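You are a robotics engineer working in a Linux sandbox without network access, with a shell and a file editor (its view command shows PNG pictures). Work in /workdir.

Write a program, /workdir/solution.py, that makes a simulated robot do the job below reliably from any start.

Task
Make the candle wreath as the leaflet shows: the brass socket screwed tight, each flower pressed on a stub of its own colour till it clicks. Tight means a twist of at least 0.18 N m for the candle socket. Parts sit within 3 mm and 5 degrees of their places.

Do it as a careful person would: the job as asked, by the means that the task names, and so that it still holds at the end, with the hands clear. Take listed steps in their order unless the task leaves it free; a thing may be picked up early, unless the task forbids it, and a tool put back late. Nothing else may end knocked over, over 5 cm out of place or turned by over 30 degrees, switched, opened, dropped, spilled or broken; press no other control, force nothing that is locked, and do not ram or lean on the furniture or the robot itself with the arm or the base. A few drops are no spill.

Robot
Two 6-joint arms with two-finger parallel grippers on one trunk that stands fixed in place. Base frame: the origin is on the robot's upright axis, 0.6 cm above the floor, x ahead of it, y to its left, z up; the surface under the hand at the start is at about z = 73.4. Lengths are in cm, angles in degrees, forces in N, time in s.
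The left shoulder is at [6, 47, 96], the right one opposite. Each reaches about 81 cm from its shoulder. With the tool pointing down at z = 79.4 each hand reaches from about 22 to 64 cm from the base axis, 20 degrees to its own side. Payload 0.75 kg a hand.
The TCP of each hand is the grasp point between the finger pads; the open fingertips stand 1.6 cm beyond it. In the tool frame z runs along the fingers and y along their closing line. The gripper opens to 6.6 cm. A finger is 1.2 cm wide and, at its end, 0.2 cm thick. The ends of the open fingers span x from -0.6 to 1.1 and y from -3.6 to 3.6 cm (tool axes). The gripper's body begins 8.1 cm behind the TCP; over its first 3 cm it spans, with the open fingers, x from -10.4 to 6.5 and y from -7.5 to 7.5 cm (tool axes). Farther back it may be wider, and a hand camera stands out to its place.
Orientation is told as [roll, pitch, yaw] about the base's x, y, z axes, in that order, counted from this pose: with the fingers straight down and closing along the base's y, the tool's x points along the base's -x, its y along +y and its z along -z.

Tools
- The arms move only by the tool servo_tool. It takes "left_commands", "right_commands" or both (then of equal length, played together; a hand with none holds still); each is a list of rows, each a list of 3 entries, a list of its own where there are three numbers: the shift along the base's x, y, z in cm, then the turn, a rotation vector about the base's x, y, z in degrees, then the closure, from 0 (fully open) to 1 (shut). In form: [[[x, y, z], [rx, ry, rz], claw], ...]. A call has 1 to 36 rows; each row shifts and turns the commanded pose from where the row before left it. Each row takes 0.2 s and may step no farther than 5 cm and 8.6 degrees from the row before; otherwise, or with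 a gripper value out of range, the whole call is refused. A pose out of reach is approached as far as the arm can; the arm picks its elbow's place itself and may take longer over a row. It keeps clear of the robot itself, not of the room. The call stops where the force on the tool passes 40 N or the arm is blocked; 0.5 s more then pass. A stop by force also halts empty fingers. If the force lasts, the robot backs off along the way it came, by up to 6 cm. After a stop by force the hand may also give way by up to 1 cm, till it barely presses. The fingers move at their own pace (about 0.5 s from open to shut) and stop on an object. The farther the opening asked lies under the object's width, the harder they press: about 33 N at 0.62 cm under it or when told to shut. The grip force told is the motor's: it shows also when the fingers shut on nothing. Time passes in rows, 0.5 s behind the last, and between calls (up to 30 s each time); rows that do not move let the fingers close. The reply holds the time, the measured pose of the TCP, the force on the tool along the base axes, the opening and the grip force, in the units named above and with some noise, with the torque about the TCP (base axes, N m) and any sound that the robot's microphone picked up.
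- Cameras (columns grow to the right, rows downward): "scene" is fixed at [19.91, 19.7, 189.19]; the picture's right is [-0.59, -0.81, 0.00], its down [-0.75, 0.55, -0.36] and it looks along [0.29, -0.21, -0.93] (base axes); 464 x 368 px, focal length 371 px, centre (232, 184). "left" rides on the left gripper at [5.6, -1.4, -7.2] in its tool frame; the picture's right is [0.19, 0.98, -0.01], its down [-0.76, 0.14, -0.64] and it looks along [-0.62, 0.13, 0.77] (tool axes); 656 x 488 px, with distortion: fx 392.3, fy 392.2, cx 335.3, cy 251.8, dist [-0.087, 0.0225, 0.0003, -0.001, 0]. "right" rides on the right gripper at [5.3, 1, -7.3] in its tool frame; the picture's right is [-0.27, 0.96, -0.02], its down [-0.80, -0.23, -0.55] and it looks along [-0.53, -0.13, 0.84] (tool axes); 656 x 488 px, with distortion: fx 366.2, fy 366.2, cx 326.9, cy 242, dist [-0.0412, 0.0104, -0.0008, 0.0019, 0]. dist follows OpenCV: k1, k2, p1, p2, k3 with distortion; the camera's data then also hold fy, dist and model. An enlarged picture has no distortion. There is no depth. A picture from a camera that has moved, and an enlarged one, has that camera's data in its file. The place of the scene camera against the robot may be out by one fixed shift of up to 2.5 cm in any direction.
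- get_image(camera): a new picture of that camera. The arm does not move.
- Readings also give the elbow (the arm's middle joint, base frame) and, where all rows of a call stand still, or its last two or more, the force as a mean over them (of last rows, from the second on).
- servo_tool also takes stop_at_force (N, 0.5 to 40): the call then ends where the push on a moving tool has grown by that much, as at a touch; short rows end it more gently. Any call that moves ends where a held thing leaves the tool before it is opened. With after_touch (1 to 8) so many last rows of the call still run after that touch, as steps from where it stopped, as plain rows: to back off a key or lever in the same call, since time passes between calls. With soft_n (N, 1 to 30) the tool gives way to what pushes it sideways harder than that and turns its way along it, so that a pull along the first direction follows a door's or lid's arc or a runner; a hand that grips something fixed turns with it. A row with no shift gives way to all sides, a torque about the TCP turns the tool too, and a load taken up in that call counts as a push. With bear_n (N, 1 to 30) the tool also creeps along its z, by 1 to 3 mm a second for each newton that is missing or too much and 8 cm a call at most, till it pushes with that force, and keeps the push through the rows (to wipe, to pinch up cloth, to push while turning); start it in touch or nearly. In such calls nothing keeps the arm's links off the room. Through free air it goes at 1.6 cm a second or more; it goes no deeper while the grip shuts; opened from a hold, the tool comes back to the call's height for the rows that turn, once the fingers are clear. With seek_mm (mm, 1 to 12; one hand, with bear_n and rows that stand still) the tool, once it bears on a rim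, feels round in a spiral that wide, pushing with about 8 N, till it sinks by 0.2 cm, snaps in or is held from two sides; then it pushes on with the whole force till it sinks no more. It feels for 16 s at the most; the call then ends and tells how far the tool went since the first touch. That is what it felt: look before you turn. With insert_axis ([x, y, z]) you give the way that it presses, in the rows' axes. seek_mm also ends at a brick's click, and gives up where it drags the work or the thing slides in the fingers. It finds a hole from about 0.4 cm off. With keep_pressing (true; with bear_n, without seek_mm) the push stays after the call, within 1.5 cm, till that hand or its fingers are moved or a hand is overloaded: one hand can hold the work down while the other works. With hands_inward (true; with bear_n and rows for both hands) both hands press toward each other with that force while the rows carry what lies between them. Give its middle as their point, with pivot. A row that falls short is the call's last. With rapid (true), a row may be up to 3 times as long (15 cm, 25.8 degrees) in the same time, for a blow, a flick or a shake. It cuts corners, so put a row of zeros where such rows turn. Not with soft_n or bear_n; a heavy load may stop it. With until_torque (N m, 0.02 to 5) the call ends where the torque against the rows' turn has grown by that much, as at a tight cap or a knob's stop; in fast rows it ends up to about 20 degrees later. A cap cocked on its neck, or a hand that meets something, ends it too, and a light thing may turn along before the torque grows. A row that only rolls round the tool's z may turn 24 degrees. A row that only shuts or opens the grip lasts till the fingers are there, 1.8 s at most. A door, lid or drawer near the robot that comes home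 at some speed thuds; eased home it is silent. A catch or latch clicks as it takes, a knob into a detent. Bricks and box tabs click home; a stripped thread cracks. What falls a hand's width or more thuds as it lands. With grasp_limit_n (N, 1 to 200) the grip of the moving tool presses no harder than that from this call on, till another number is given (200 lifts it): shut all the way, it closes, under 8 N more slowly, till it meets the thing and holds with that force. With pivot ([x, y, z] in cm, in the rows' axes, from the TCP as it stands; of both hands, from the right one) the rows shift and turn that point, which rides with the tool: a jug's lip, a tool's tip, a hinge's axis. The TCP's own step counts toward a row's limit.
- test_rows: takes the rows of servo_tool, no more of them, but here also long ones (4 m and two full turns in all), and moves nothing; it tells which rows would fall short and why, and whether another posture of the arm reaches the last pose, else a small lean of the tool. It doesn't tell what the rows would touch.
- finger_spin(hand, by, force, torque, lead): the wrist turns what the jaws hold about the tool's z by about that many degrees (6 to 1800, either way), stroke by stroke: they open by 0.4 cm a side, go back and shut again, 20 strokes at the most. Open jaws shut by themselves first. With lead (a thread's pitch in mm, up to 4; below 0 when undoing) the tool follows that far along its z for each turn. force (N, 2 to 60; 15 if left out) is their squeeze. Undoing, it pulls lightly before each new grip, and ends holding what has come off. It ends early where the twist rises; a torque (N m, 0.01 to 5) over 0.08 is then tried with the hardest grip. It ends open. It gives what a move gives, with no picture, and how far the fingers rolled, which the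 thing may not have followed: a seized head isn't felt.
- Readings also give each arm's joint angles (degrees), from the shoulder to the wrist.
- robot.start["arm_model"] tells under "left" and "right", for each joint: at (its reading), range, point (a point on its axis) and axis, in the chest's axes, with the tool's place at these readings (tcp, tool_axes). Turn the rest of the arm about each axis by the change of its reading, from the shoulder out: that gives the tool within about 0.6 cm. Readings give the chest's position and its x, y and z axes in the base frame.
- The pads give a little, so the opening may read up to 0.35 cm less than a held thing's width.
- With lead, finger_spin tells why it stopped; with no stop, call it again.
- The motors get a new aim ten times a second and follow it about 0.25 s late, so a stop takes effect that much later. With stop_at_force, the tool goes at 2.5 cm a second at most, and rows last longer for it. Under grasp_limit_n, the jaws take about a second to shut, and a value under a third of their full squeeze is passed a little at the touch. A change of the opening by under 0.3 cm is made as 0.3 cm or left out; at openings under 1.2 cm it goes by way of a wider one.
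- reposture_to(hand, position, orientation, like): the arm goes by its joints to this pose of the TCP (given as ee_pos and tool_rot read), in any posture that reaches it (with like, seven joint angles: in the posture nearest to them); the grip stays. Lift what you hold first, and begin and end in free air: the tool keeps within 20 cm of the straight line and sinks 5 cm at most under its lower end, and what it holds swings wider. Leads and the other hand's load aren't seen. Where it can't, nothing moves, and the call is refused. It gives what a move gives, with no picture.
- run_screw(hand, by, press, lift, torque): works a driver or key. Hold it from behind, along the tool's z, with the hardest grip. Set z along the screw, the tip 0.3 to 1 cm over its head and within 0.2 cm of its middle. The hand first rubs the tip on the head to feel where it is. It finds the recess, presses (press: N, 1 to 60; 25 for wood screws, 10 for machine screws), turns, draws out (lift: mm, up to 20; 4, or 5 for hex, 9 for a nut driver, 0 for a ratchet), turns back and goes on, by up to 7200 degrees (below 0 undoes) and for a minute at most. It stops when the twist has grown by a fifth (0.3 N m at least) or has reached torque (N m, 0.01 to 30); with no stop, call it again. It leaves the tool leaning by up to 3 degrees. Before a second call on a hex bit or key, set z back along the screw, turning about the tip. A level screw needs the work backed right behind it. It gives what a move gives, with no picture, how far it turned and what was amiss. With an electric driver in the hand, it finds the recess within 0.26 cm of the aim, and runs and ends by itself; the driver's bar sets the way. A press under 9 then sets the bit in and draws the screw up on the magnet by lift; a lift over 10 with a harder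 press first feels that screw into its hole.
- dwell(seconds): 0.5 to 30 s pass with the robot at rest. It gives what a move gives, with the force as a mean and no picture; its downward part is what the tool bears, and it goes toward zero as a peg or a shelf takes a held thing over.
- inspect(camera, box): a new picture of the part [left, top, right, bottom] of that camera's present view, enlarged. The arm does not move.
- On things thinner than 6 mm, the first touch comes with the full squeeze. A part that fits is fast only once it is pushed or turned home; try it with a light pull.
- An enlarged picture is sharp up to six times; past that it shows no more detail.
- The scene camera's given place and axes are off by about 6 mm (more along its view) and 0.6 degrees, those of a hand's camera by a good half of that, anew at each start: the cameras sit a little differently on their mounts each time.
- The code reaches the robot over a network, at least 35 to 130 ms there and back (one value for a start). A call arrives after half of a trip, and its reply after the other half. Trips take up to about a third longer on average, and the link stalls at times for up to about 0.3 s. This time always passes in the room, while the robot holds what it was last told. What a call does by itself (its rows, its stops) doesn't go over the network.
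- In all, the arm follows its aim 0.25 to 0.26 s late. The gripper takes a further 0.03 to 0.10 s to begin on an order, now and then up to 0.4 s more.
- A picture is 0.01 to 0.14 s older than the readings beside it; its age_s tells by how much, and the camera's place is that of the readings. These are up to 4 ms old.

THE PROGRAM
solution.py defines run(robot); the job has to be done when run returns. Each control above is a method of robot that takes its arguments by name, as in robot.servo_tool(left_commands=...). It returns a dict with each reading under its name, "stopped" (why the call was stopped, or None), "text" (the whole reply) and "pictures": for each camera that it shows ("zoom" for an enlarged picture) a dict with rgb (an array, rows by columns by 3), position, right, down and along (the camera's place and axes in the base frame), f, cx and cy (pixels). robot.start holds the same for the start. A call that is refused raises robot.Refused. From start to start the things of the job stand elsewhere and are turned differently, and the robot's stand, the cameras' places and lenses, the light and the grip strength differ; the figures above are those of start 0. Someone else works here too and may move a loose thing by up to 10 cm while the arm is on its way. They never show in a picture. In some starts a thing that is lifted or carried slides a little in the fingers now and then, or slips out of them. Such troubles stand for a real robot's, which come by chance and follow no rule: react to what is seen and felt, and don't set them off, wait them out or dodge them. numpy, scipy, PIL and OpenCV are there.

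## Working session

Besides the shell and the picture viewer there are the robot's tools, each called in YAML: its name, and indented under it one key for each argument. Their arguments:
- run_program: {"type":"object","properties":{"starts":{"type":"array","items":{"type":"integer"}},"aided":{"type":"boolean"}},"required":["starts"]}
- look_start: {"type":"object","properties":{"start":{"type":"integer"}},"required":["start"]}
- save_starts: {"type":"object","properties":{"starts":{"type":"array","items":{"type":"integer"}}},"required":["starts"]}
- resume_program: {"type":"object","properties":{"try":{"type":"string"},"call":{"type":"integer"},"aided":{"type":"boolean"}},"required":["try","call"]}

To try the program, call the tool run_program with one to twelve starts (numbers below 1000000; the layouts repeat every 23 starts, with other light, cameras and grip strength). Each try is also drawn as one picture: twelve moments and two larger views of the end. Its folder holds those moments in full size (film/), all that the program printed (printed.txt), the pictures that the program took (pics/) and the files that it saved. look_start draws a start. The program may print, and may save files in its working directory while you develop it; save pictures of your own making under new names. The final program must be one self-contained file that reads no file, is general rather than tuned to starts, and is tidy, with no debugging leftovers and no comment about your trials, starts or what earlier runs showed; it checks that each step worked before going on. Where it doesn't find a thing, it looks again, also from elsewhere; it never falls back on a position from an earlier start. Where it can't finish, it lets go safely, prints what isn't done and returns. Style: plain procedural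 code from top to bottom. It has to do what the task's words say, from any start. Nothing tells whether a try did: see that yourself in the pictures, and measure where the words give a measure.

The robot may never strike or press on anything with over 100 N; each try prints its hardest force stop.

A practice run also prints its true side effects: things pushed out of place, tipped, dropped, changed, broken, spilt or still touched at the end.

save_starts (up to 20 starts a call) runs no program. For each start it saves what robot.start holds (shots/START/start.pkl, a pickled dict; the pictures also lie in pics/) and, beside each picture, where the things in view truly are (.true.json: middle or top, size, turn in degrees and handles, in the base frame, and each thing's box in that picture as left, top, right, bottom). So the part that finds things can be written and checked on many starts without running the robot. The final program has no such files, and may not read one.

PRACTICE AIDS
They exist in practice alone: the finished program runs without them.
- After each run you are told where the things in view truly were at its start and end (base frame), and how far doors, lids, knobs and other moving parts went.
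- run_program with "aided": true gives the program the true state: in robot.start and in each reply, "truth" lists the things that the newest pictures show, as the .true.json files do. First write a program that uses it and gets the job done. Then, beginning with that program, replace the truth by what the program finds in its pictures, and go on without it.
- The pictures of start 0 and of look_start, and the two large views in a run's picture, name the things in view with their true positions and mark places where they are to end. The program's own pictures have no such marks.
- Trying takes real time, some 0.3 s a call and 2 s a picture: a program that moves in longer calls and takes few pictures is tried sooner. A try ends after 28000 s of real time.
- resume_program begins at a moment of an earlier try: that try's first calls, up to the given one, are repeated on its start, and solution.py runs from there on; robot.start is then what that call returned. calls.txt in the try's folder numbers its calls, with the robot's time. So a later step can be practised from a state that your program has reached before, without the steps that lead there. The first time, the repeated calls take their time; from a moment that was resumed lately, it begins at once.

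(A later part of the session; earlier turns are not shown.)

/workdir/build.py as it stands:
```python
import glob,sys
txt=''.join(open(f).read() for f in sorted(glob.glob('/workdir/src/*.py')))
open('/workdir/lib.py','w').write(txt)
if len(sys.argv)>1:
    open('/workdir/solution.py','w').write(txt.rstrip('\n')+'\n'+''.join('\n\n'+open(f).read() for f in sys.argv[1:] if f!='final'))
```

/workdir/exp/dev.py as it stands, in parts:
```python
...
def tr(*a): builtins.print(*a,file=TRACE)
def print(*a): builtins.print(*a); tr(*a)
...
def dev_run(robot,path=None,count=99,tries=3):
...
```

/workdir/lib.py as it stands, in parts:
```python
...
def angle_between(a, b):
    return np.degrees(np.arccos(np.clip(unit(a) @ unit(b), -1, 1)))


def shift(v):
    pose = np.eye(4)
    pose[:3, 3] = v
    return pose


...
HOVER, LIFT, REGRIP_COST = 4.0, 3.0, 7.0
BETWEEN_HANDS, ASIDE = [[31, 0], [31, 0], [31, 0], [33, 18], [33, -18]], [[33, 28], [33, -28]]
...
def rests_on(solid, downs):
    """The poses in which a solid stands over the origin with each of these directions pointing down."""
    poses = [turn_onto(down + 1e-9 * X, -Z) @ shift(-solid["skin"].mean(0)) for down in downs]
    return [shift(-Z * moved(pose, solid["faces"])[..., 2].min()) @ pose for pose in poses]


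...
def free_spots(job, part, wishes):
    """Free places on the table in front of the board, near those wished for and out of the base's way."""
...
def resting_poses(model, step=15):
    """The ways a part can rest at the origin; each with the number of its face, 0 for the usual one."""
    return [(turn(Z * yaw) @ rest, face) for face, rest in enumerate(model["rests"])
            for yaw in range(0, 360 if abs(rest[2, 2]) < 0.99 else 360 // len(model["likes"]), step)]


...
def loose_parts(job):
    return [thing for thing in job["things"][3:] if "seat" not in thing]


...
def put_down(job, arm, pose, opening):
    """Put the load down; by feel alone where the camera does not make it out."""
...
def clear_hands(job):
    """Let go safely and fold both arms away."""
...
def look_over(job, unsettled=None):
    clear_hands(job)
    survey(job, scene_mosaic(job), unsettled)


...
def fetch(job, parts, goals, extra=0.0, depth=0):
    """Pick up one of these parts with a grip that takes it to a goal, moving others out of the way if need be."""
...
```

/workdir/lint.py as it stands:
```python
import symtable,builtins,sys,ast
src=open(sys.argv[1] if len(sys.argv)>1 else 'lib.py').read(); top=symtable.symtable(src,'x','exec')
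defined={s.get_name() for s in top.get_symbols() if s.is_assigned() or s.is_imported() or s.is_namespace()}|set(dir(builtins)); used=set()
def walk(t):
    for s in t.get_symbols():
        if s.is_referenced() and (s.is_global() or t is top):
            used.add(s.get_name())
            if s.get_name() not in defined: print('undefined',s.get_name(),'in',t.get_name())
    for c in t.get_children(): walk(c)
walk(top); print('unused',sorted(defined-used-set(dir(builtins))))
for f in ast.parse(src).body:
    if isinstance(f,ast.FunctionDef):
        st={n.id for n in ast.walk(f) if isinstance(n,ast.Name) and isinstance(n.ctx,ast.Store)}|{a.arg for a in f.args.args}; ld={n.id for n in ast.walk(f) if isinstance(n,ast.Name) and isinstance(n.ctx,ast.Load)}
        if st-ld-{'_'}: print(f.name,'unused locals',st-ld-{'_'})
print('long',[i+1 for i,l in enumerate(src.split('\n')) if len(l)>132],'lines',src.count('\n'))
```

```bash
cd /workdir && cat > exp/scramble.py <<'E'
_prepare=prepare
def prepare(job):
    steps=_prepare(job); rng=np.random.default_rng(job['robot'].n+int(job['size']*1e4))
    for kind,downs in (('arc',[Y*2.5+Z,-Y*2.5+Z]),('ring',[Z]),('socket',[X]),('candle',[X])):
        try:
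            parts=[p for p in loose_parts(job) if p['kind']==kind]; m=dict(parts[0],rests=rests_on(parts[0]['solid'],downs))
            goals=[(shift(s)@P,LIFT,0) for s in free_spots(job,m,ASIDE) for P,_ in resting_poses(m)]
            tr('SCRAMBLE',kind); c=fetch(job,parts,goals); put_down(job,c['arm'],c['goal'],c['loose'])
        except Trouble as e: print('scramble',e)
        clear_hands(job); job['things']=job['things'][:3]; look_over(job)
    print(' '.join('%s%d'%(p['kind'][:2],angle_between(p['pose'][:3,2],Z)) for p in loose_parts(job) if p['pose'][2,2]<.8))
    return [s for s in steps if s['kind'] in ('ring','socket','arc','candle','chimney')]
LIMIT=9000
def run(robot): dev_run(robot,tries=5)
E
cp -r src tmp/src_041; python3 build.py final; python3 lint.py; python3 build.py exp/dev.py exp/trace.py exp/scramble.py
```

```text
unused ['run']
long [] lines 2151
```

run_program:
  starts: [35,36,37,42,44,45]

```text
start 35: the program ran to its end; ended at 3824 s after 2245 calls; force stops 0; side effects: none; picture: runs/041_start35/film.png
truly, at the start (base frame, cm): leafy arc middle [70.2, 20.6, 76.7], turned -30.0 degrees; leafy arc middle [65.6, 5.0, 76.7], turned -87.0 degrees; leafy arc middle [71.1, -45.5, 75.7], turned 84.0 degrees; leafy arc middle [58.7, -46.8, 76.7], turned -83.0 degrees; brass drip ring middle [41.2, 10.3, 76.3], turned -160.0 degrees; battery candle middle [46.3, -24.8, 79.5], turned 174.0 degrees; clear chimney middle [44.6, -37.4, 80.7], turned -29.0 degrees; purple bow middle [44.0, 27.0, 76.3], turned 168.0 degrees; pink silk flower middle [56.6, 10.2, 77.2], turned 41.0 degrees; yellow silk flower middle [36.5, -22.9, 76.2], turned -85.0 degrees; pink silk flower middle [58.0, -29.6, 77.2], turned -124.0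 degrees; yellow silk flower middle [37.6, -17.1, 76.2], turned 87.0 degrees; pink silk flower middle [50.7, 35.7, 76.2], turned 179.0 degrees; yellow silk flower middle [38.1, -49.8, 77.2], turned -69.0 degrees; pink silk flower middle [56.9, 37.3, 76.2], turned 125.0 degrees; yellow silk flower middle [51.6, 20.8, 77.2], turned 114.0 degrees
truly, at the end (base frame, cm): leafy arc middle [34.9, 37.1, 77.2], turned 30.0 degrees; leafy arc middle [46.5, -5.2, 78.3], turned 45.0 degrees; leafy arc middle [55.8, -15.3, 78.3], turned -137.0 degrees; leafy arc middle [56.2, -5.5, 78.3], turned -47.0 degrees; brass drip ring middle [51.2, -10.3, 77.8], turned -66.0 degrees; battery candle middle [51.2, -10.3, 83.0], turned 153.0 degrees; clear chimney middle [51.2, -10.3, 82.5], turned -2.0 degrees; purple bow middle [44.0, 27.0, 76.3], turned 168.0 degrees; pink silk flower middle [56.7, 10.2, 77.2], turned 41.0 degrees; yellow silk flower middle [36.5, -22.9, 76.2], turned -85.0 degrees; pink silk flower middle [58.0, -29.6, 77.2], turned -125.0 degrees; yellow silk flower middle [27.2, -20.3, 76.2], turned 107.0 degrees; pink silk flower middle [50.7, 35.7, 76.2], turned 179.0 degrees; yellow silk flower middle [38.1, -49.8, 77.2], turned -69.0 degrees; pink silk flower middle [56.9, 37.3, 76.2], turned 125.0 degrees; yellow silk flower middle [51.6, 20.8, 77.2], turned 114.0 degrees
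scramble the ring cannot be brought into a fit grip
ar90 so90 bo89 ca90
Trying again: the arc cannot be brought into a fit grip
Trying again: the arc cannot be brought into a fit grip
Trying again: the arc cannot be brought into a fit grip
Trying again: the arc cannot be brought into a fit grip
Trying again: the arc cannot be brought into a fit grip
FAILED 14 the arc could not be fitted
ri74 so301 ar39 ar83 ar68 ca53 ch36
7439s cpu 2260 mem 364

start 36: the program ran to its end; ended at 1968 s after 1041 calls; force stops 0; side effects: none; picture: runs/041_start36/film.png
truly, at the start (base frame, cm): leafy arc middle [71.4, 40.5, 76.9], turned -63.0 degrees; leafy arc middle [65.6, 15.5, 76.9], turned -50.0 degrees; leafy arc middle [63.6, -16.7, 76.9], turned -119.0 degrees; leafy arc middle [64.8, -41.6, 76.9], turned 89.0 degrees; brass drip ring middle [42.5, 17.2, 76.2], turned -97.0 degrees; battery candle middle [40.9, -4.0, 78.6], turned 67.0 degrees; clear chimney middle [46.1, -32.3, 80.8], turned 4.0 degrees; purple bow middle [52.4, 31.5, 78.1], turned -166.0 degrees; pink silk flower middle [77.4, 28.5, 76.3], turned 86.0 degrees; yellow silk flower middle [40.3, -16.4, 76.3], turned 57.0 degrees; pink silk flower middle [49.0, -21.0, 77.4], turned -94.0 degrees; yellow silk flower middle [65.6, 28.6, 77.4], turned 113.0 degrees; pink silk flower middle [55.7, 43.0, 76.3], turned -173.0 degrees; yellow silk flower middle [42.6, -25.4, 77.4], turned -170.0 degrees; pink silk flower middle [54.2, 20.4, 77.4], turned -56.0 degrees; yellow silk flower middle [46.4, -43.3, 76.3], turned -97.0 degrees
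truly, at the end (base frame, cm): leafy arc middle [51.0, 6.5, 78.4], turned 43.0 degrees; leafy arc middle [60.5, 6.2, 78.4], turned -48.0 degrees; leafy arc middle [60.1, -3.3, 78.4], turned -137.0 degrees; leafy arc middle [50.6, -3.0, 78.4], turned 132.0 degrees; brass drip ring middle [55.6, 1.5, 78.0], turned -145.0 degrees; battery candle middle [55.5, 1.6, 83.0], turned 99.0 degrees; clear chimney middle [55.7, 1.6, 82.5], turned -136.0 degrees; purple bow middle [52.4, 31.5, 78.1], turned -166.0 degrees; pink silk flower middle [77.4, 28.5, 76.3], turned 86.0 degrees; yellow silk flower middle [40.3, -16.4, 76.3], turned 57.0 degrees; pink silk flower middle [34.9, -37.2, 76.3], turned -143.0 degrees; yellow silk flower middle [65.6, 28.6, 77.4], turned 113.0 degrees; pink silk flower middle [55.7, 43.0, 76.3], turned -174.0 degrees; yellow silk flower middle [42.6, -25.4, 77.4], turned -170.0 degrees; pink silk flower middle [31.1, 31.8, 76.3], turned -34.0 degrees; yellow silk flower middle [46.4, -43.3, 76.3], turned -97.0 degrees
scramble the ring cannot be brought into a fit grip
ar180 ca89 pi60 so89
ri93 so141 ar34 ar50 ar52 ar95 ca55 ch39
4369s cpu 926 mem 347

start 37: the program ran to its end; ended at 2183 s after 1331 calls; force stops 0; side effects: none; picture: runs/041_start37/film.png
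truly, at the start (base frame, cm): leafy arc middle [63.5, 31.4, 76.2], turned 116.0 degrees; leafy arc middle [59.4, 43.9, 75.1], turned -170.0 degrees; leafy arc middle [64.9, -23.0, 76.2], turned -55.0 degrees; leafy arc middle [70.4, -38.9, 76.2], turned 19.0 degrees; brass drip ring middle [30.7, -2.6, 74.7], turned -74.0 degrees; battery candle middle [48.3, -31.0, 79.0], turned 39.0 degrees; clear chimney middle [43.7, -39.5, 80.3], turned -117.0 degrees; purple bow middle [66.2, 20.0, 75.7], turned -119.0 degrees; pink silk flower middle [57.7, 11.4, 76.7], turned -49.0 degrees; yellow silk flower middle [39.3, -16.2, 75.6], turned -17.0 degrees; pink silk flower middle [45.1, 36.6, 76.7], turned -151.0 degrees; yellow silk flower middle [47.6, 13.2, 76.7], turned -35.0 degrees; pink silk flower middle [58.6, -45.7, 76.7], turned -19.0 degrees; yellow silk flower middle [38.3, -34.1, 75.6], turned -180.0 degrees; pink silk flower middle [74.0, 23.9, 75.6], turned 112.0 degrees; yellow silk flower middle [55.0, -24.6, 76.7], turned -7.0 degrees
truly, at the end (base frame, cm): leafy arc middle [48.5, -9.4, 77.8], turned 137.0 degrees; leafy arc middle [48.2, 0.6, 77.8], turned 49.0 degrees; leafy arc middle [58.0, 0.9, 77.8], turned -43.0 degrees; leafy arc middle [58.5, -9.0, 77.8], turned -133.0 degrees; brass drip ring middle [53.4, -4.2, 77.3], turned -89.0 degrees; battery candle middle [53.3, -4.2, 82.6], turned 128.0 degrees; clear chimney middle [53.5, -4.1, 82.0], turned -144.0 degrees; purple bow middle [66.2, 20.0, 75.7], turned -119.0 degrees; pink silk flower middle [57.7, 11.4, 76.7], turned -49.0 degrees; yellow silk flower middle [31.9, -26.7, 75.6], turned -10.0 degrees; pink silk flower middle [34.6, 28.4, 75.6], turned 166.0 degrees; yellow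 silk flower middle [47.6, 13.2, 76.7], turned -35.0 degrees; pink silk flower middle [58.6, -45.7, 76.7], turned -19.0 degrees; yellow silk flower middle [38.3, -34.1, 75.6], turned -180.0 degrees; pink silk flower middle [74.0, 23.9, 75.6], turned 112.0 degrees; yellow silk flower middle [55.0, -24.6, 76.7], turned -7.0 degrees
scramble the ring cannot be brought into a fit grip
ar180 so90 ca89 bo90
ri81 so154 ar36 ar84 ar78 ar112 ca91 ch50
4975s cpu 1107 mem 362

start 42: the program ran to its end; ended at 2057 s after 1169 calls; force stops 0; side effects: none; picture: runs/041_start42/film.png
truly, at the start (base frame, cm): leafy arc middle [75.8, 37.4, 75.0], turned -75.0 degrees; leafy arc middle [65.2, 23.7, 76.0], turned -104.0 degrees; leafy arc middle [72.0, -28.0, 75.5], turned -158.0 degrees; leafy arc middle [63.1, -40.4, 75.6], turned -158.0 degrees; brass drip ring middle [48.2, 18.8, 75.6], turned 103.0 degrees; battery candle middle [49.8, -37.0, 78.7], turned 177.0 degrees; clear chimney middle [39.9, -40.9, 78.8], turned -61.0 degrees; purple bow middle [73.2, 26.4, 76.1], turned 7.0 degrees; pink silk flower middle [59.5, -27.4, 76.4], turned 36.0 degrees; yellow silk flower middle [40.3, -17.5, 76.4], turned -143.0 degrees; pink silk flower middle [39.0, 22.5, 75.4], turned -11.0 degrees; yellow silk flower middle [35.5, -27.7, 75.4], turned -61.0 degrees; pink silk flower middle [67.6, 42.0, 76.4], turned -135.0 degrees; yellow silk flower middle [36.6, 0.0, 75.4], turned -143.0 degrees; pink silk flower middle [55.0, 45.9, 75.4], turned 67.0 degrees; yellow silk flower middle [49.0, 33.1, 76.4], turned 53.0 degrees
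truly, at the end (base frame, cm): leafy arc middle [47.7, 0.0, 77.5], turned 133.0 degrees; leafy arc middle [47.9, 9.4, 77.5], turned 45.0 degrees; leafy arc middle [57.1, -0.1, 77.5], turned -136.0 degrees; leafy arc middle [57.3, 9.2, 77.5], turned -46.0 degrees; brass drip ring middle [52.5, 4.6, 77.0], turned 114.0 degrees; battery candle middle [52.5, 4.6, 82.1], turned 170.0 degrees; clear chimney middle [52.6, 4.7, 81.5], turned 163.0 degrees; purple bow middle [73.2, 26.4, 76.1], turned 7.0 degrees; pink silk flower middle [59.5, -27.4, 76.4], turned 36.0 degrees; yellow silk flower middle [40.3, -17.5, 76.4], turned -143.0 degrees; pink silk flower middle [39.0, 22.5, 75.4], turned -11.0 degrees; yellow silk flower middle [35.5, -27.7, 75.4], turned -61.0 degrees; pink silk flower middle [31.6, 28.8, 75.4], turned -76.0 degrees; yellow silk flower middle [36.6, 0.0, 75.4], turned -143.0 degrees; pink silk flower middle [55.0, 45.9, 75.4], turned 67.0 degrees; yellow silk flower middle [35.8, 40.1, 75.4], turned 84.0 degrees
scramble the ring cannot be brought into a fit grip
ar180 so90 ca89
Trying again: the socket is not where it was
ri49 so235 ar69 ar37 ar111 ar105 ca54 ch41
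4940s cpu 1198 mem 363

start 44: the program ran to its end; ended at 2200 s after 1267 calls; force stops 0; side effects: none; picture: runs/041_start44/film.png
truly, at the start (base frame, cm): leafy arc middle [68.9, 35.8, 75.1], turned 86.0 degrees; leafy arc middle [64.4, 15.9, 75.1], turned 122.0 degrees; leafy arc middle [63.9, -22.9, 75.1], turned 122.0 degrees; leafy arc middle [67.9, -35.1, 75.1], turned 117.0 degrees; brass drip ring middle [42.9, 17.4, 74.7], turned -56.0 degrees; battery candle middle [38.3, -9.1, 76.8], turned -41.0 degrees; clear chimney middle [46.4, -38.0, 79.0], turned 170.0 degrees; purple bow middle [55.7, 44.3, 75.2], turned -66.0 degrees; pink silk flower middle [36.8, 33.3, 74.5], turned 170.0 degrees; yellow silk flower middle [63.7, -40.2, 75.6], turned 109.0 degrees; pink silk flower middle [50.6, 36.4, 75.6], turned -9.0 degrees; yellow silk flower middle [39.9, -29.5, 74.5], turned 177.0 degrees; pink silk flower middle [72.7, 23.8, 74.5], turned 154.0 degrees; yellow silk flower middle [38.6, -16.3, 74.5], turned -155.0 degrees; pink silk flower middle [61.7, 42.5, 74.5], turned -79.0 degrees; yellow silk flower middle [46.0, -28.5, 75.6], turned 134.0 degrees
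truly, at the end (base frame, cm): leafy arc middle [58.2, 0.8, 76.6], turned -44.0 degrees; leafy arc middle [49.0, -8.7, 76.6], turned 136.0 degrees; leafy arc middle [58.3, -8.6, 76.6], turned -134.0 degrees; leafy arc middle [48.9, 0.7, 76.6], turned 47.0 degrees; brass drip ring middle [53.6, -4.1, 76.2], turned -66.0 degrees; battery candle middle [53.6, -4.0, 81.1], turned -28.0 degrees; clear chimney middle [53.6, -4.0, 80.6], turned -98.0 degrees; purple bow middle [55.7, 44.3, 75.2], turned -66.0 degrees; pink silk flower middle [36.8, 33.3, 74.5], turned 170.0 degrees; yellow silk flower middle [63.7, -40.2, 75.6], turned 109.0 degrees; pink silk flower middle [50.6, 36.4, 75.6], turned -9.0 degrees; yellow silk flower middle [39.9, -29.5, 74.5], turned 177.0 degrees; pink silk flower middle [72.7, 23.8, 74.5], turned 154.0 degrees; yellow silk flower middle [38.6, -16.3, 74.5], turned -155.0 degrees; pink silk flower middle [61.7, 42.5, 74.5], turned -79.0 degrees; yellow silk flower middle [46.0, -28.5, 75.6], turned 134.0 degrees
scramble the ring cannot be brought into a fit grip
ar180 ca89 so90
Trying again: the socket has slipped out of the fingers
Trying again: the socket has slipped out of the fingers
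ri54 so346 ar38 ar48 ar85 ar94 ca79 ch64
5206s cpu 1103 mem 359

start 45: the program ran to its end; ended at 2236 s after 962 calls; force stops 0; side effects: none; picture: runs/041_start45/film.png
truly, at the start (base frame, cm): leafy arc middle [73.5, 42.0, 76.1], turned 32.0 degrees; leafy arc middle [66.2, 20.8, 76.6], turned -74.0 degrees; leafy arc middle [65.2, -17.1, 76.6], turned 75.0 degrees; leafy arc middle [71.6, -33.7, 76.6], turned 13.0 degrees; brass drip ring middle [30.3, 19.4, 75.1], turned -173.0 degrees; battery candle middle [61.0, -27.3, 79.4], turned 122.0 degrees; clear chimney middle [34.8, -25.2, 76.9], turned -93.0 degrees; purple bow middle [41.5, 39.8, 76.1], turned 116.0 degrees; pink silk flower middle [39.4, 14.0, 76.0], turned -27.0 degrees; yellow silk flower middle [44.1, -13.6, 77.0], turned 66.0 degrees; pink silk flower middle [49.4, 34.6, 77.0], turned -17.0 degrees; yellow silk flower middle [54.5, 42.8, 77.0], turned -175.0 degrees; pink silk flower middle [60.1, 50.9, 76.0], turned 98.0 degrees; yellow silk flower middle [51.2, -41.8, 76.0], turned 157.0 degrees; pink silk flower middle [50.1, -23.6, 77.0], turned -96.0 degrees; yellow silk flower middle [61.1, -34.8, 77.0], turned 120.0 degrees
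truly, at the end (base frame, cm): leafy arc middle [59.7, 0.1, 78.1], turned -131.0 degrees; leafy arc middle [59.1, 9.8, 78.1], turned -41.0 degrees; leafy arc middle [49.9, -0.5, 78.1], turned 139.0 degrees; leafy arc middle [49.4, 9.3, 78.1], turned 49.0 degrees; brass drip ring middle [54.6, 4.6, 77.7], turned -152.0 degrees; battery candle middle [54.6, 4.6, 82.8], turned -87.0 degrees; clear chimney middle [54.7, 4.6, 82.3], turned 41.0 degrees; purple bow middle [41.5, 39.8, 76.1], turned 116.0 degrees; pink silk flower middle [25.9, 32.3, 76.0], turned -9.0 degrees; yellow silk flower middle [44.1, -13.6, 77.0], turned 66.0 degrees; pink silk flower middle [49.4, 34.6, 77.0], turned -17.0 degrees; yellow silk flower middle [54.5, 42.8, 77.0], turned -175.0 degrees; pink silk flower middle [60.1, 50.9, 76.0], turned 98.0 degrees; yellow silk flower middle [51.2, -41.8, 76.0], turned 157.0 degrees; pink silk flower middle [50.1, -23.6, 77.0], turned -96.0 degrees; yellow silk flower middle [61.1, -34.8, 77.0], turned 120.0 degrees
scramble the arc has slipped out of the fingers
scramble the ring cannot be brought into a fit grip
ch89 ri180 so90 bo89
ri103 so190 ar36 ar38 ar54 ar40 ca54 ch52
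5337s cpu 1333 mem 356
```

```bash
cd /workdir && wc -l src/*.py && ls runs | tail -20
```

```text
   102 src/10_geometry.py
    89 src/20_solids.py
   107 src/25_models.py
   173 src/30_vision.py
   228 src/40_arms.py
   155 src/45_room.py
   152 src/50_calibration.py
   177 src/60_grips.py
   199 src/62_finding.py
    83 src/65_watching.py
   331 src/70_handling.py
   227 src/80_fitting.py
   128 src/90_main.py
  2151 total
038_start77
038_start78
039_start77
040_start12
040_start13
040_start14
040_start15
040_start16
040_start17
040_start18
040_start19
040_start20
040_start21
040_start22
041_start35
041_start36
041_start37
041_start42
041_start44
041_start45
```

```bash
cd /workdir && cat src/70_handling.py
```

```text
# ---------------------------------------------------------------- picking up and putting down

SQUEEZE, DRAG = {"chimney": 14}, 6.0


def measure_load(job, arm, views):
    """Measure how the load sits in the fingers. A flower is squashed along their closing line."""
    part, pad = arm["load"], arm["tool"] @ shift(PAD)
    if "flower" in part["kind"]:
        across = arm["grip"][1, :3]
        squash = np.eye(4)
        squash[:3, :3] -= np.outer(across, across) * np.clip((3.86 - arm["width"] / job["size"]) / 4.46, 0, 0.3)
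        part["solid"] = posed(job["kit"][part["kind"]]["solid"], squash)
    axes = [pad[:3, 1]] + [Z] * (part["kind"] == "arc")
    guess(job, part, views, place(pad), [axis * angle for axis in axes for angle in range(-32, 33, 8)],
          patch(1.2, 0.15)[:, [0, 2, 1]] @ pad[:3, :3].T)
    for reach in (0.6, 0.2):
        scores = refit(job, part, views, [0.3, 0.1, 0.3, 3, 6, 3], pad, reach)
    if scores.max() < SHOWN:
        raise Trouble("the %s is not seen in the fingers" % part["kind"])
    arm["grip"] = inverse(arm["tool"]) @ part["pose"]


def look_at_load(job, arm):
    measure_load(job, arm, [look(job, arm, middle_of(arm["load"]), arm["load"]["radius"] + 1.2)])


def measure_resting(job, part, views, about):
    """Measure where a part lies. On the base, by a peg or across the board's edge its height and tilt are open."""
    skin = moved(part["pose"], part["solid"]["skin"])
    levels = np.array([ground(job, skin, inset) for inset in (-0.6, 0.6)])
    fittings = cKDTree(moved(job["board"]["pose"], job["board"]["solid"]["skin"]))
    uneven = np.ptp(levels) > 0 or levels.max() > job["board"]["pose"][2, 3] + 0.5 or fittings.query(skin)[0].min() < 0.6
    alike_all_round = len(part["likes"]) > 2 and abs(part["pose"][2, 2]) > 0.9
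    guess(job, part, views, about, [Z * angle for angle in ((0,) if alike_all_round else (-8, 0, 8))], patch(1.5, 0.15))
    spread = [0.5, 0.5, 0.4, 4, 4, 4] if uneven and part is not job["base"] else [0.5, 0.5, 0.08, 0.3, 0.3, 4]
    if refit(job, part, views, spread, shift(about), 0.6)[-1] < SHOWN:
        raise Trouble("the %s is not where it was" % part["kind"])


def far_apart(one, two):
    off = untwist(inverse(one) @ two)
    return length(off[:3]) > 0.9 or length(off[3:]) > 7


def come_down(job, arm, part, goal):
    """Bring the open fingers to a pose by a part. They line up before they pass its top."""
    under = moved(part["pose"], part["solid"]["skin"])[:, 2].max() + 0.5 - moved(goal, FINGERTIP)[2]
    above = shift(Z * min(under, arm["tool"][2, 3] - goal[2, 3])) @ goal
    if under > 0 and abs(moved(inverse(goal), place(arm["tool"]))[1]) > 0.5 and in_range(reach(arm, above)):
        move(job, arm, above)
    move(job, arm, goal)
    if arm["tool"][2, 3] > goal[2, 3] + 1.5:
        raise Trouble("the fingers do not get round the %s" % part["kind"])


def grasp(job, part, carry):
    """Look at a part from above and from nearby, and shut the fingers on it unless it lies too far off the plan."""
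    arm, grip, planned = carry["arm"], carry["grip"], part["pose"] @ carry["grip"]
    job["trying"] = [planned]
    park(job, other(job, arm))
    set_jaws(arm, carry["wide"])
    overlook(job, arm, reach(arm, planned @ shift(-Z * HOVER)), moved(planned, PAD))
    views = []
    for back in (HOVER, 1.5):
        pad = moved(part["pose"] @ grip, PAD)
        views.append(look(job, arm, (pad + middle_of(part)) / 2, part["radius"] + 2))
        measure_resting(job, part, views, pad)
        part["pose"] = way_up(part, views[0])
        reached = in_range(reach(arm, part["pose"] @ grip @ np.array([shift(-Z * back), np.eye(4)])), 3).all()
        if far_apart(planned, part["pose"] @ grip) or not reached:
            return False
        come_down(job, arm, part, part["pose"] @ grip @ shift(-Z * back))
    for back in (0.6, 0):
        come_down(job, arm, part, part["pose"] @ grip @ shift(-Z * back))
    if length(moved(arm["tool"], PAD) - moved(part["pose"] @ grip, PAD)) > 0.7:
        raise Trouble("the fingers do not get round the %s" % part["kind"])
    work_jaws(job, arm, 0, SQUEEZE.get(part["kind"], 200))
    if not 0.55 * carry["width"] < arm["width"] < carry["width"] + 0.6:
        raise Trouble("the fingers have missed the %s" % part["kind"])
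    arm["load"], arm["grip"] = part, inverse(arm["tool"]) @ part["pose"]
    arm["grip"][1, 3] -= moved(arm["grip"] @ grip, PAD)[1]
    return True


def pick_up(job, part, carry):
    arm = carry["arm"]
    if not grasp(job, part, carry):
        return False
    move(job, arm, shift(Z * part.pop("lift", LIFT)) @ arm["tool"])
    look_at_load(job, arm)
    return True


def open_hand(job, arm, opening):
    """Stop pressing, without turning the wrist back, and open the fingers as far as they have room."""
    part, arm["load"] = arm["load"], None
    if part:
        part["solid"] = job["kit"][part["kind"]]["solid"]
    glide(job, arm, [np.r_[arm["q"][:5], arm["aim"][5] + arm["zero"][5]]], learn=0)
    work_jaws(job, arm, opening)
    if arm["width"] < opening - 0.35:
        work_jaws(job, arm, arm["width"])


def withdraw(job, arm):
    path = [q for q in reach(arm, line(arm["tool"], arm["tool"] @ shift(-Z * HOVER), 0.7)) if in_range(q, 5)] or [arm["q"]]
    glide(job, arm, path + [raised(arm, path[-1])], 1.5, 1)


def tool_for(arm, pose, height=0.0):
    """The tool pose that holds the load at a height over this pose."""
    return shift(Z * height) @ pose @ inverse(arm["grip"])


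def height_over(part, pose):
    return part["pose"][2, 3] - pose[2, 3]


def lower(job, arm, pose, top, bottom, step):
    """Lower the load over a pose from one height to another, or till it bears on something."""
    free = arm["force"][2]
    for height in np.arange(top - step, bottom - 0.9, -step):
        move(job, arm, tool_for(arm, pose, height), learn=0)
        left = height_over(arm["load"], pose)
        if left < bottom or left - height > 0.8 or (left - height > 0.2 and arm["force"][2] - free > 3.5):
            return


def bring_over(job, arm, pose, height):
    job["trying"] = [tool_for(arm, pose)]
    q = reach(arm, tool_for(arm, pose, height))
    if not in_range(q, 3):
        raise Trouble("the %s sits too far askew in the fingers" % arm["load"]["kind"])
    travel(job, arm, q)


def put_down(job, arm, pose, opening):
    """Put the load down; by feel alone where the camera does not make it out."""
    bring_over(job, arm, pose, LIFT)
    try:
        look_at_load(job, arm)
        heights = (1.2, 0.6, 0.25)
    except Trouble:
        heights = (LIFT,)
    for height in heights:
        move(job, arm, tool_for(arm, pose, height))
    lower(job, arm, pose, heights[-1], 0.05, 0.25)
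    open_hand(job, arm, opening)
    withdraw(job, arm)


def unload(job, arm):
    """Put the load down on a free spot, tilted as it is now unless a small turn stands it on a face."""
    part = arm["load"]
    down = part["pose"][:3, :3] @ -max((rest @ like for rest in part["rests"] for like in part["likes"]),
                                      key=lambda rest: rest[2, :3] @ part["pose"][2, :3])[2, :3]
    tree = obstacles(job, arm)
    held = np.r_[part["solid"]["skin"], moved(inverse(arm["grip"]), fingertips(OPENING)["edge"])]
    for pose in (turn_onto(down, -Z) @ part["pose"], turn_onto(arm["tool"][:3, 2], -Z) @ part["pose"]):
        pose = shift(-middle_of(part, pose) * [1, 1, 0] - Z * moved(pose, held)[:, 2].min()) @ pose
        poses = np.array([standing(spot, yaw) @ pose for spot in free_spots(job, part, BETWEEN_HANDS) for yaw in range(0, 360, 15)])
        tools = poses.reshape(-1, 4, 4) @ inverse(arm["grip"])
        cost = strain(reach(arm, tools), tools)
        for i in np.argsort(cost)[:np.isfinite(cost).sum()]:
            if gap(job, arm_hulls(arm, reach(arm, tools[i]), OPENING), tree) > -0.1:
                return put_down(job, arm, poses[i], OPENING)
    raise Trouble("there is no place to put the %s down" % part["kind"])


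def clear_hands(job):
    """Let go safely and fold both arms away."""
    for arm in sorted(job["arms"], key=lambda each: each["claw"]):
        part, arm["booked"] = arm["load"], []
        if part and part is not job["base"] and "seat" not in part:
            unload(job, arm)
        elif part or clearance(job, arm, arm["q"], obstacles(job, None)) < 2:
            gripping = arm["claw"] == 1 and arm["width"] > 0.35
            open_hand(job, arm, min(arm["width"] + 1.5 * gripping, OPENING))
            withdraw(job, arm)
        park(job, arm)
        set_jaws(arm, OPENING)


def look_over(job, unsettled=None):
    clear_hands(job)
    survey(job, scene_mosaic(job), unsettled)


def find_again(job, part):
    """Look the table over for a part that has rolled, tipped or turned. Rolling does not swap its ends."""
    look_over(job, part)
    alike = [each for each in loose_parts(job) if each["kind"] == part["kind"]]
    if not alike:
        raise Trouble("the %s is not in sight" % part["kind"])
    found = min(alike, key=lambda each: length(middle_of(each) - middle_of(part)))
    if part["kind"] in ("ring", "socket") and found["pose"][:2, 2] @ part["pose"][:2, 2] < -0.5:
        found["pose"] = turned_over(found)
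    return found


def fetch(job, parts, goals, extra=0.0, depth=0):
    """Pick up one of these parts with a grip that takes it to a goal, moving others out of the way if need be."""
    for _ in range(12):
        (_, carries), part = min(((plan(job, part, goals, extra), part) for part in parts), key=lambda each: each[0][0])
        if carries:
            if pick_up(job, part, carries[0]):
                if len(carries) == 1:
                    return carries[0]
                put_down(job, carries[0]["arm"], carries[0]["goal"], carries[0]["loose"])
                if abs(part["pose"][2, 2]) < 0.9:
                    part = find_again(job, part)
        elif not make_room(job, part, goals, extra, depth) and draw_nearer(job, part, depth):
            part = find_again(job, part)
        parts = [part]
    raise Trouble("the %s cannot be brought into a fit grip" % part["kind"])


def set_aside(job, part, depth=0):
    if depth > 2:
        raise Trouble("the %s is hemmed in" % part["kind"])
    carry = fetch(job, [part], table_stops(job, part, ASIDE), 0.0, depth + 1)
    put_down(job, carry["arm"], carry["goal"], carry["loose"])


def room_left(job, hulls, part):
    return gap(job, hulls, cKDTree(moved(part["pose"], part["solid"]["skin"])), False)


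def make_room(job, part, goals, extra, depth):
    """Set aside the neighbour that keeps the hand from a part or from its goal. Tells whether there is one."""
    others = [each for each in loose_parts(job) if each is not part]
    carries = plan(job, part, goals, extra, others)[1] if others else []
    if carries:
        ends = [(carries[0], part["pose"], "wide"), (carries[-1], carries[-1]["goal"], "loose")]
        hulls = [each for carry, pose, width in ends for back in (0, HOVER)
                 for each in arm_hulls(carry["arm"], reach(carry["arm"], pose @ carry["grip"] @ shift(-Z * back)), carry[width])]
        set_aside(job, min(others, key=lambda each: room_left(job, hulls, each)), depth)
    return bool(carries)


def poking(arm, point, swing):
    """The most upright tool pose, swung this far round the vertical, that sets the fingertips on a point with reach to spare."""
    out = unit((point - place(arm["mount"])) * [1, 1, 0])
    leans = np.array([turn(-Y * lean) for lean in range(20, 57)])
    tools = standing(point, heading(out) + swing) @ leans @ FINGERS_DOWN @ shift(-FINGERTIP - X * 0.4)
    return tools[sum(in_range(reach(arm, shift(out * spare) @ tools)) for spare in (0, 0.5, 1, 1.5)).argmax()]


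def dragged(part, spot, way, fixed):
    """The poses that a part goes through when it is dragged by a spot on it and swings round fixed things, till it jams."""
    def room(pose):
        return fixed.query(moved(pose, part["solid"]["skin"][::3]), distance_upper_bound=1)[0].min()

    poses, least = [part["pose"]], min(0.5, room(part["pose"]) - 0.05)
    for _ in range(int(DRAG / 0.4)):
        point = moved(poses[-1], spot)
        lever = (point - middle_of(part, poses[-1])) * [1, 1, 0]
        free = np.degrees(np.cross(lever, way * 0.4)) / (lever @ lever + 16)
        swung = (shift(way * 0.4) @ turn(free + Z * swing, point) @ poses[-1] for swing in sorted(range(-5, 6), key=abs))
        poses += [pose for pose in swung if room(pose) > least][:1]
    return poses


def best_drag(job, arm, part):
    """The spot on a part, the hand's swing and the shift that bring the part best within reach, and the parts in the way.

    An arc that stands on its edge is pulled over.
    """
    def hand_at(point, swing):
        q = reach(arm, poking(arm, point, swing))
        return arm_hulls(arm, q, 0) * bool(in_range(q) and gap(job, arm_hulls(arm, q, 0), fixed) > 0.3)

    skin, board = moved(part["pose"], part["solid"]["skin"]), job["board"]["pose"]
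    spots = [moved(inverse(part["pose"]), [*middle_of(part)[:2], skin[:, 2].max()])]
    up = part["pose"][2, :3]
    on_edge = part["kind"] == "arc" and abs(up[2]) < 0.6
    if part["kind"] == "arc":
        spots = [((toward(angle) - X) * STUB_CIRCLE + Z * 1.05 + up * [1.8, 0, 0.85]) * job["size"]
                 for angle in ([0] if on_edge else [-22.5, 22.5])]
    fixed = obstacles(job, None, loose_parts(job))
    if ground(job, skin, 0.5).max() < board[2, 3] - 0.5:
        fixed = cKDTree(np.r_[fixed.data, moved(board, job["board"]["rim"])])
    handy, drags = np.array([35, -36 * SIDES[arm["hand"]], board[2, 3]]), []
    homeward = heading(handy - middle_of(part))
    for spot in spots:
        start = moved(part["pose"], spot)
        for swing in [swing for swing in sorted(range(-150, 151, 30), key=abs) if hand_at(start, swing)][:1]:
            if on_edge:
                ways = np.outer([-DRAG / 2, DRAG / 2], part["pose"][:3, 2] * [1, 1, 0])
                return spot, swing, ways[obstacles(job, None, [part]).query(skin + ways[:, None])[0].mean(1).argmax()], []
            stretch = length(start - place(arm["mount"])) / 2
            drags.append((1000 + stretch, spot, swing, toward(homeward) * DRAG / 2, []))
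            for bearing in range(-80, 81, 20):
                poses = dragged(part, spot, toward(homeward + bearing), fixed)
                end = moved(poses[-1], spot)
                if len(poses) > 3 and hand_at(end, swing):
                    hulls = hand_at(start, swing) + hand_at(end, swing) + [(part["hull"], pose) for pose in poses[:2:-3]]
                    in_the_way = [each for each in loose_parts(job) if each is not part and room_left(job, hulls, each) < 0.8]
                    grip = cheapest_chain(job, dict(part, pose=poses[-1]), [], [(poses[-1], LIFT, 0)], 0.0, loose_parts(job))[0]
                    cost = min(grip / 3, 20) + length(middle_of(part, poses[-1]) - handy) + stretch + 2 * len(in_the_way)
                    drags.append((cost, spot, swing, end - start, in_the_way))
    if not drags:
        raise Trouble("no hand gets at the %s" % part["kind"])
    return min(drags, key=lambda drag: drag[0])[1:]


def draw_nearer(job, part, depth):
    """Set the shut fingertips on a part that no grip reaches, on an arc into a hole, and drag it.

    Tells whether it did so: a part that turns out to lie otherwise than thought is left for a new plan.
    """
    arm, thought = nearest_arm(job, middle_of(part)), part["pose"]
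    spot, swing, way, in_the_way = best_drag(job, arm, part)
    for each in in_the_way:
        set_aside(job, each, depth)
    park(job, other(job, arm))
    overlook(job, arm, reach(arm, poking(arm, moved(part["pose"], spot), swing) @ shift(-Z * HOVER)), middle_of(part))
    measure_resting(job, part, [look(job, arm, middle_of(part), part["radius"] + 2)], middle_of(part))
    if far_apart(thought, part["pose"]):
        return False
    set_jaws(arm, 0)
    start = moved(part["pose"], spot)
    for height in (1.2, 0.5):
        move(job, arm, poking(arm, start + Z * height, swing), 0.4)
    tools = np.array([poking(arm, start - Z * 0.7 + way * share, swing) for share in np.linspace(0, 1, 12)])
    glide(job, arm, reach(arm, tools), learn=0, stop_at_force=30)
    withdraw(job, arm)
    return True
```

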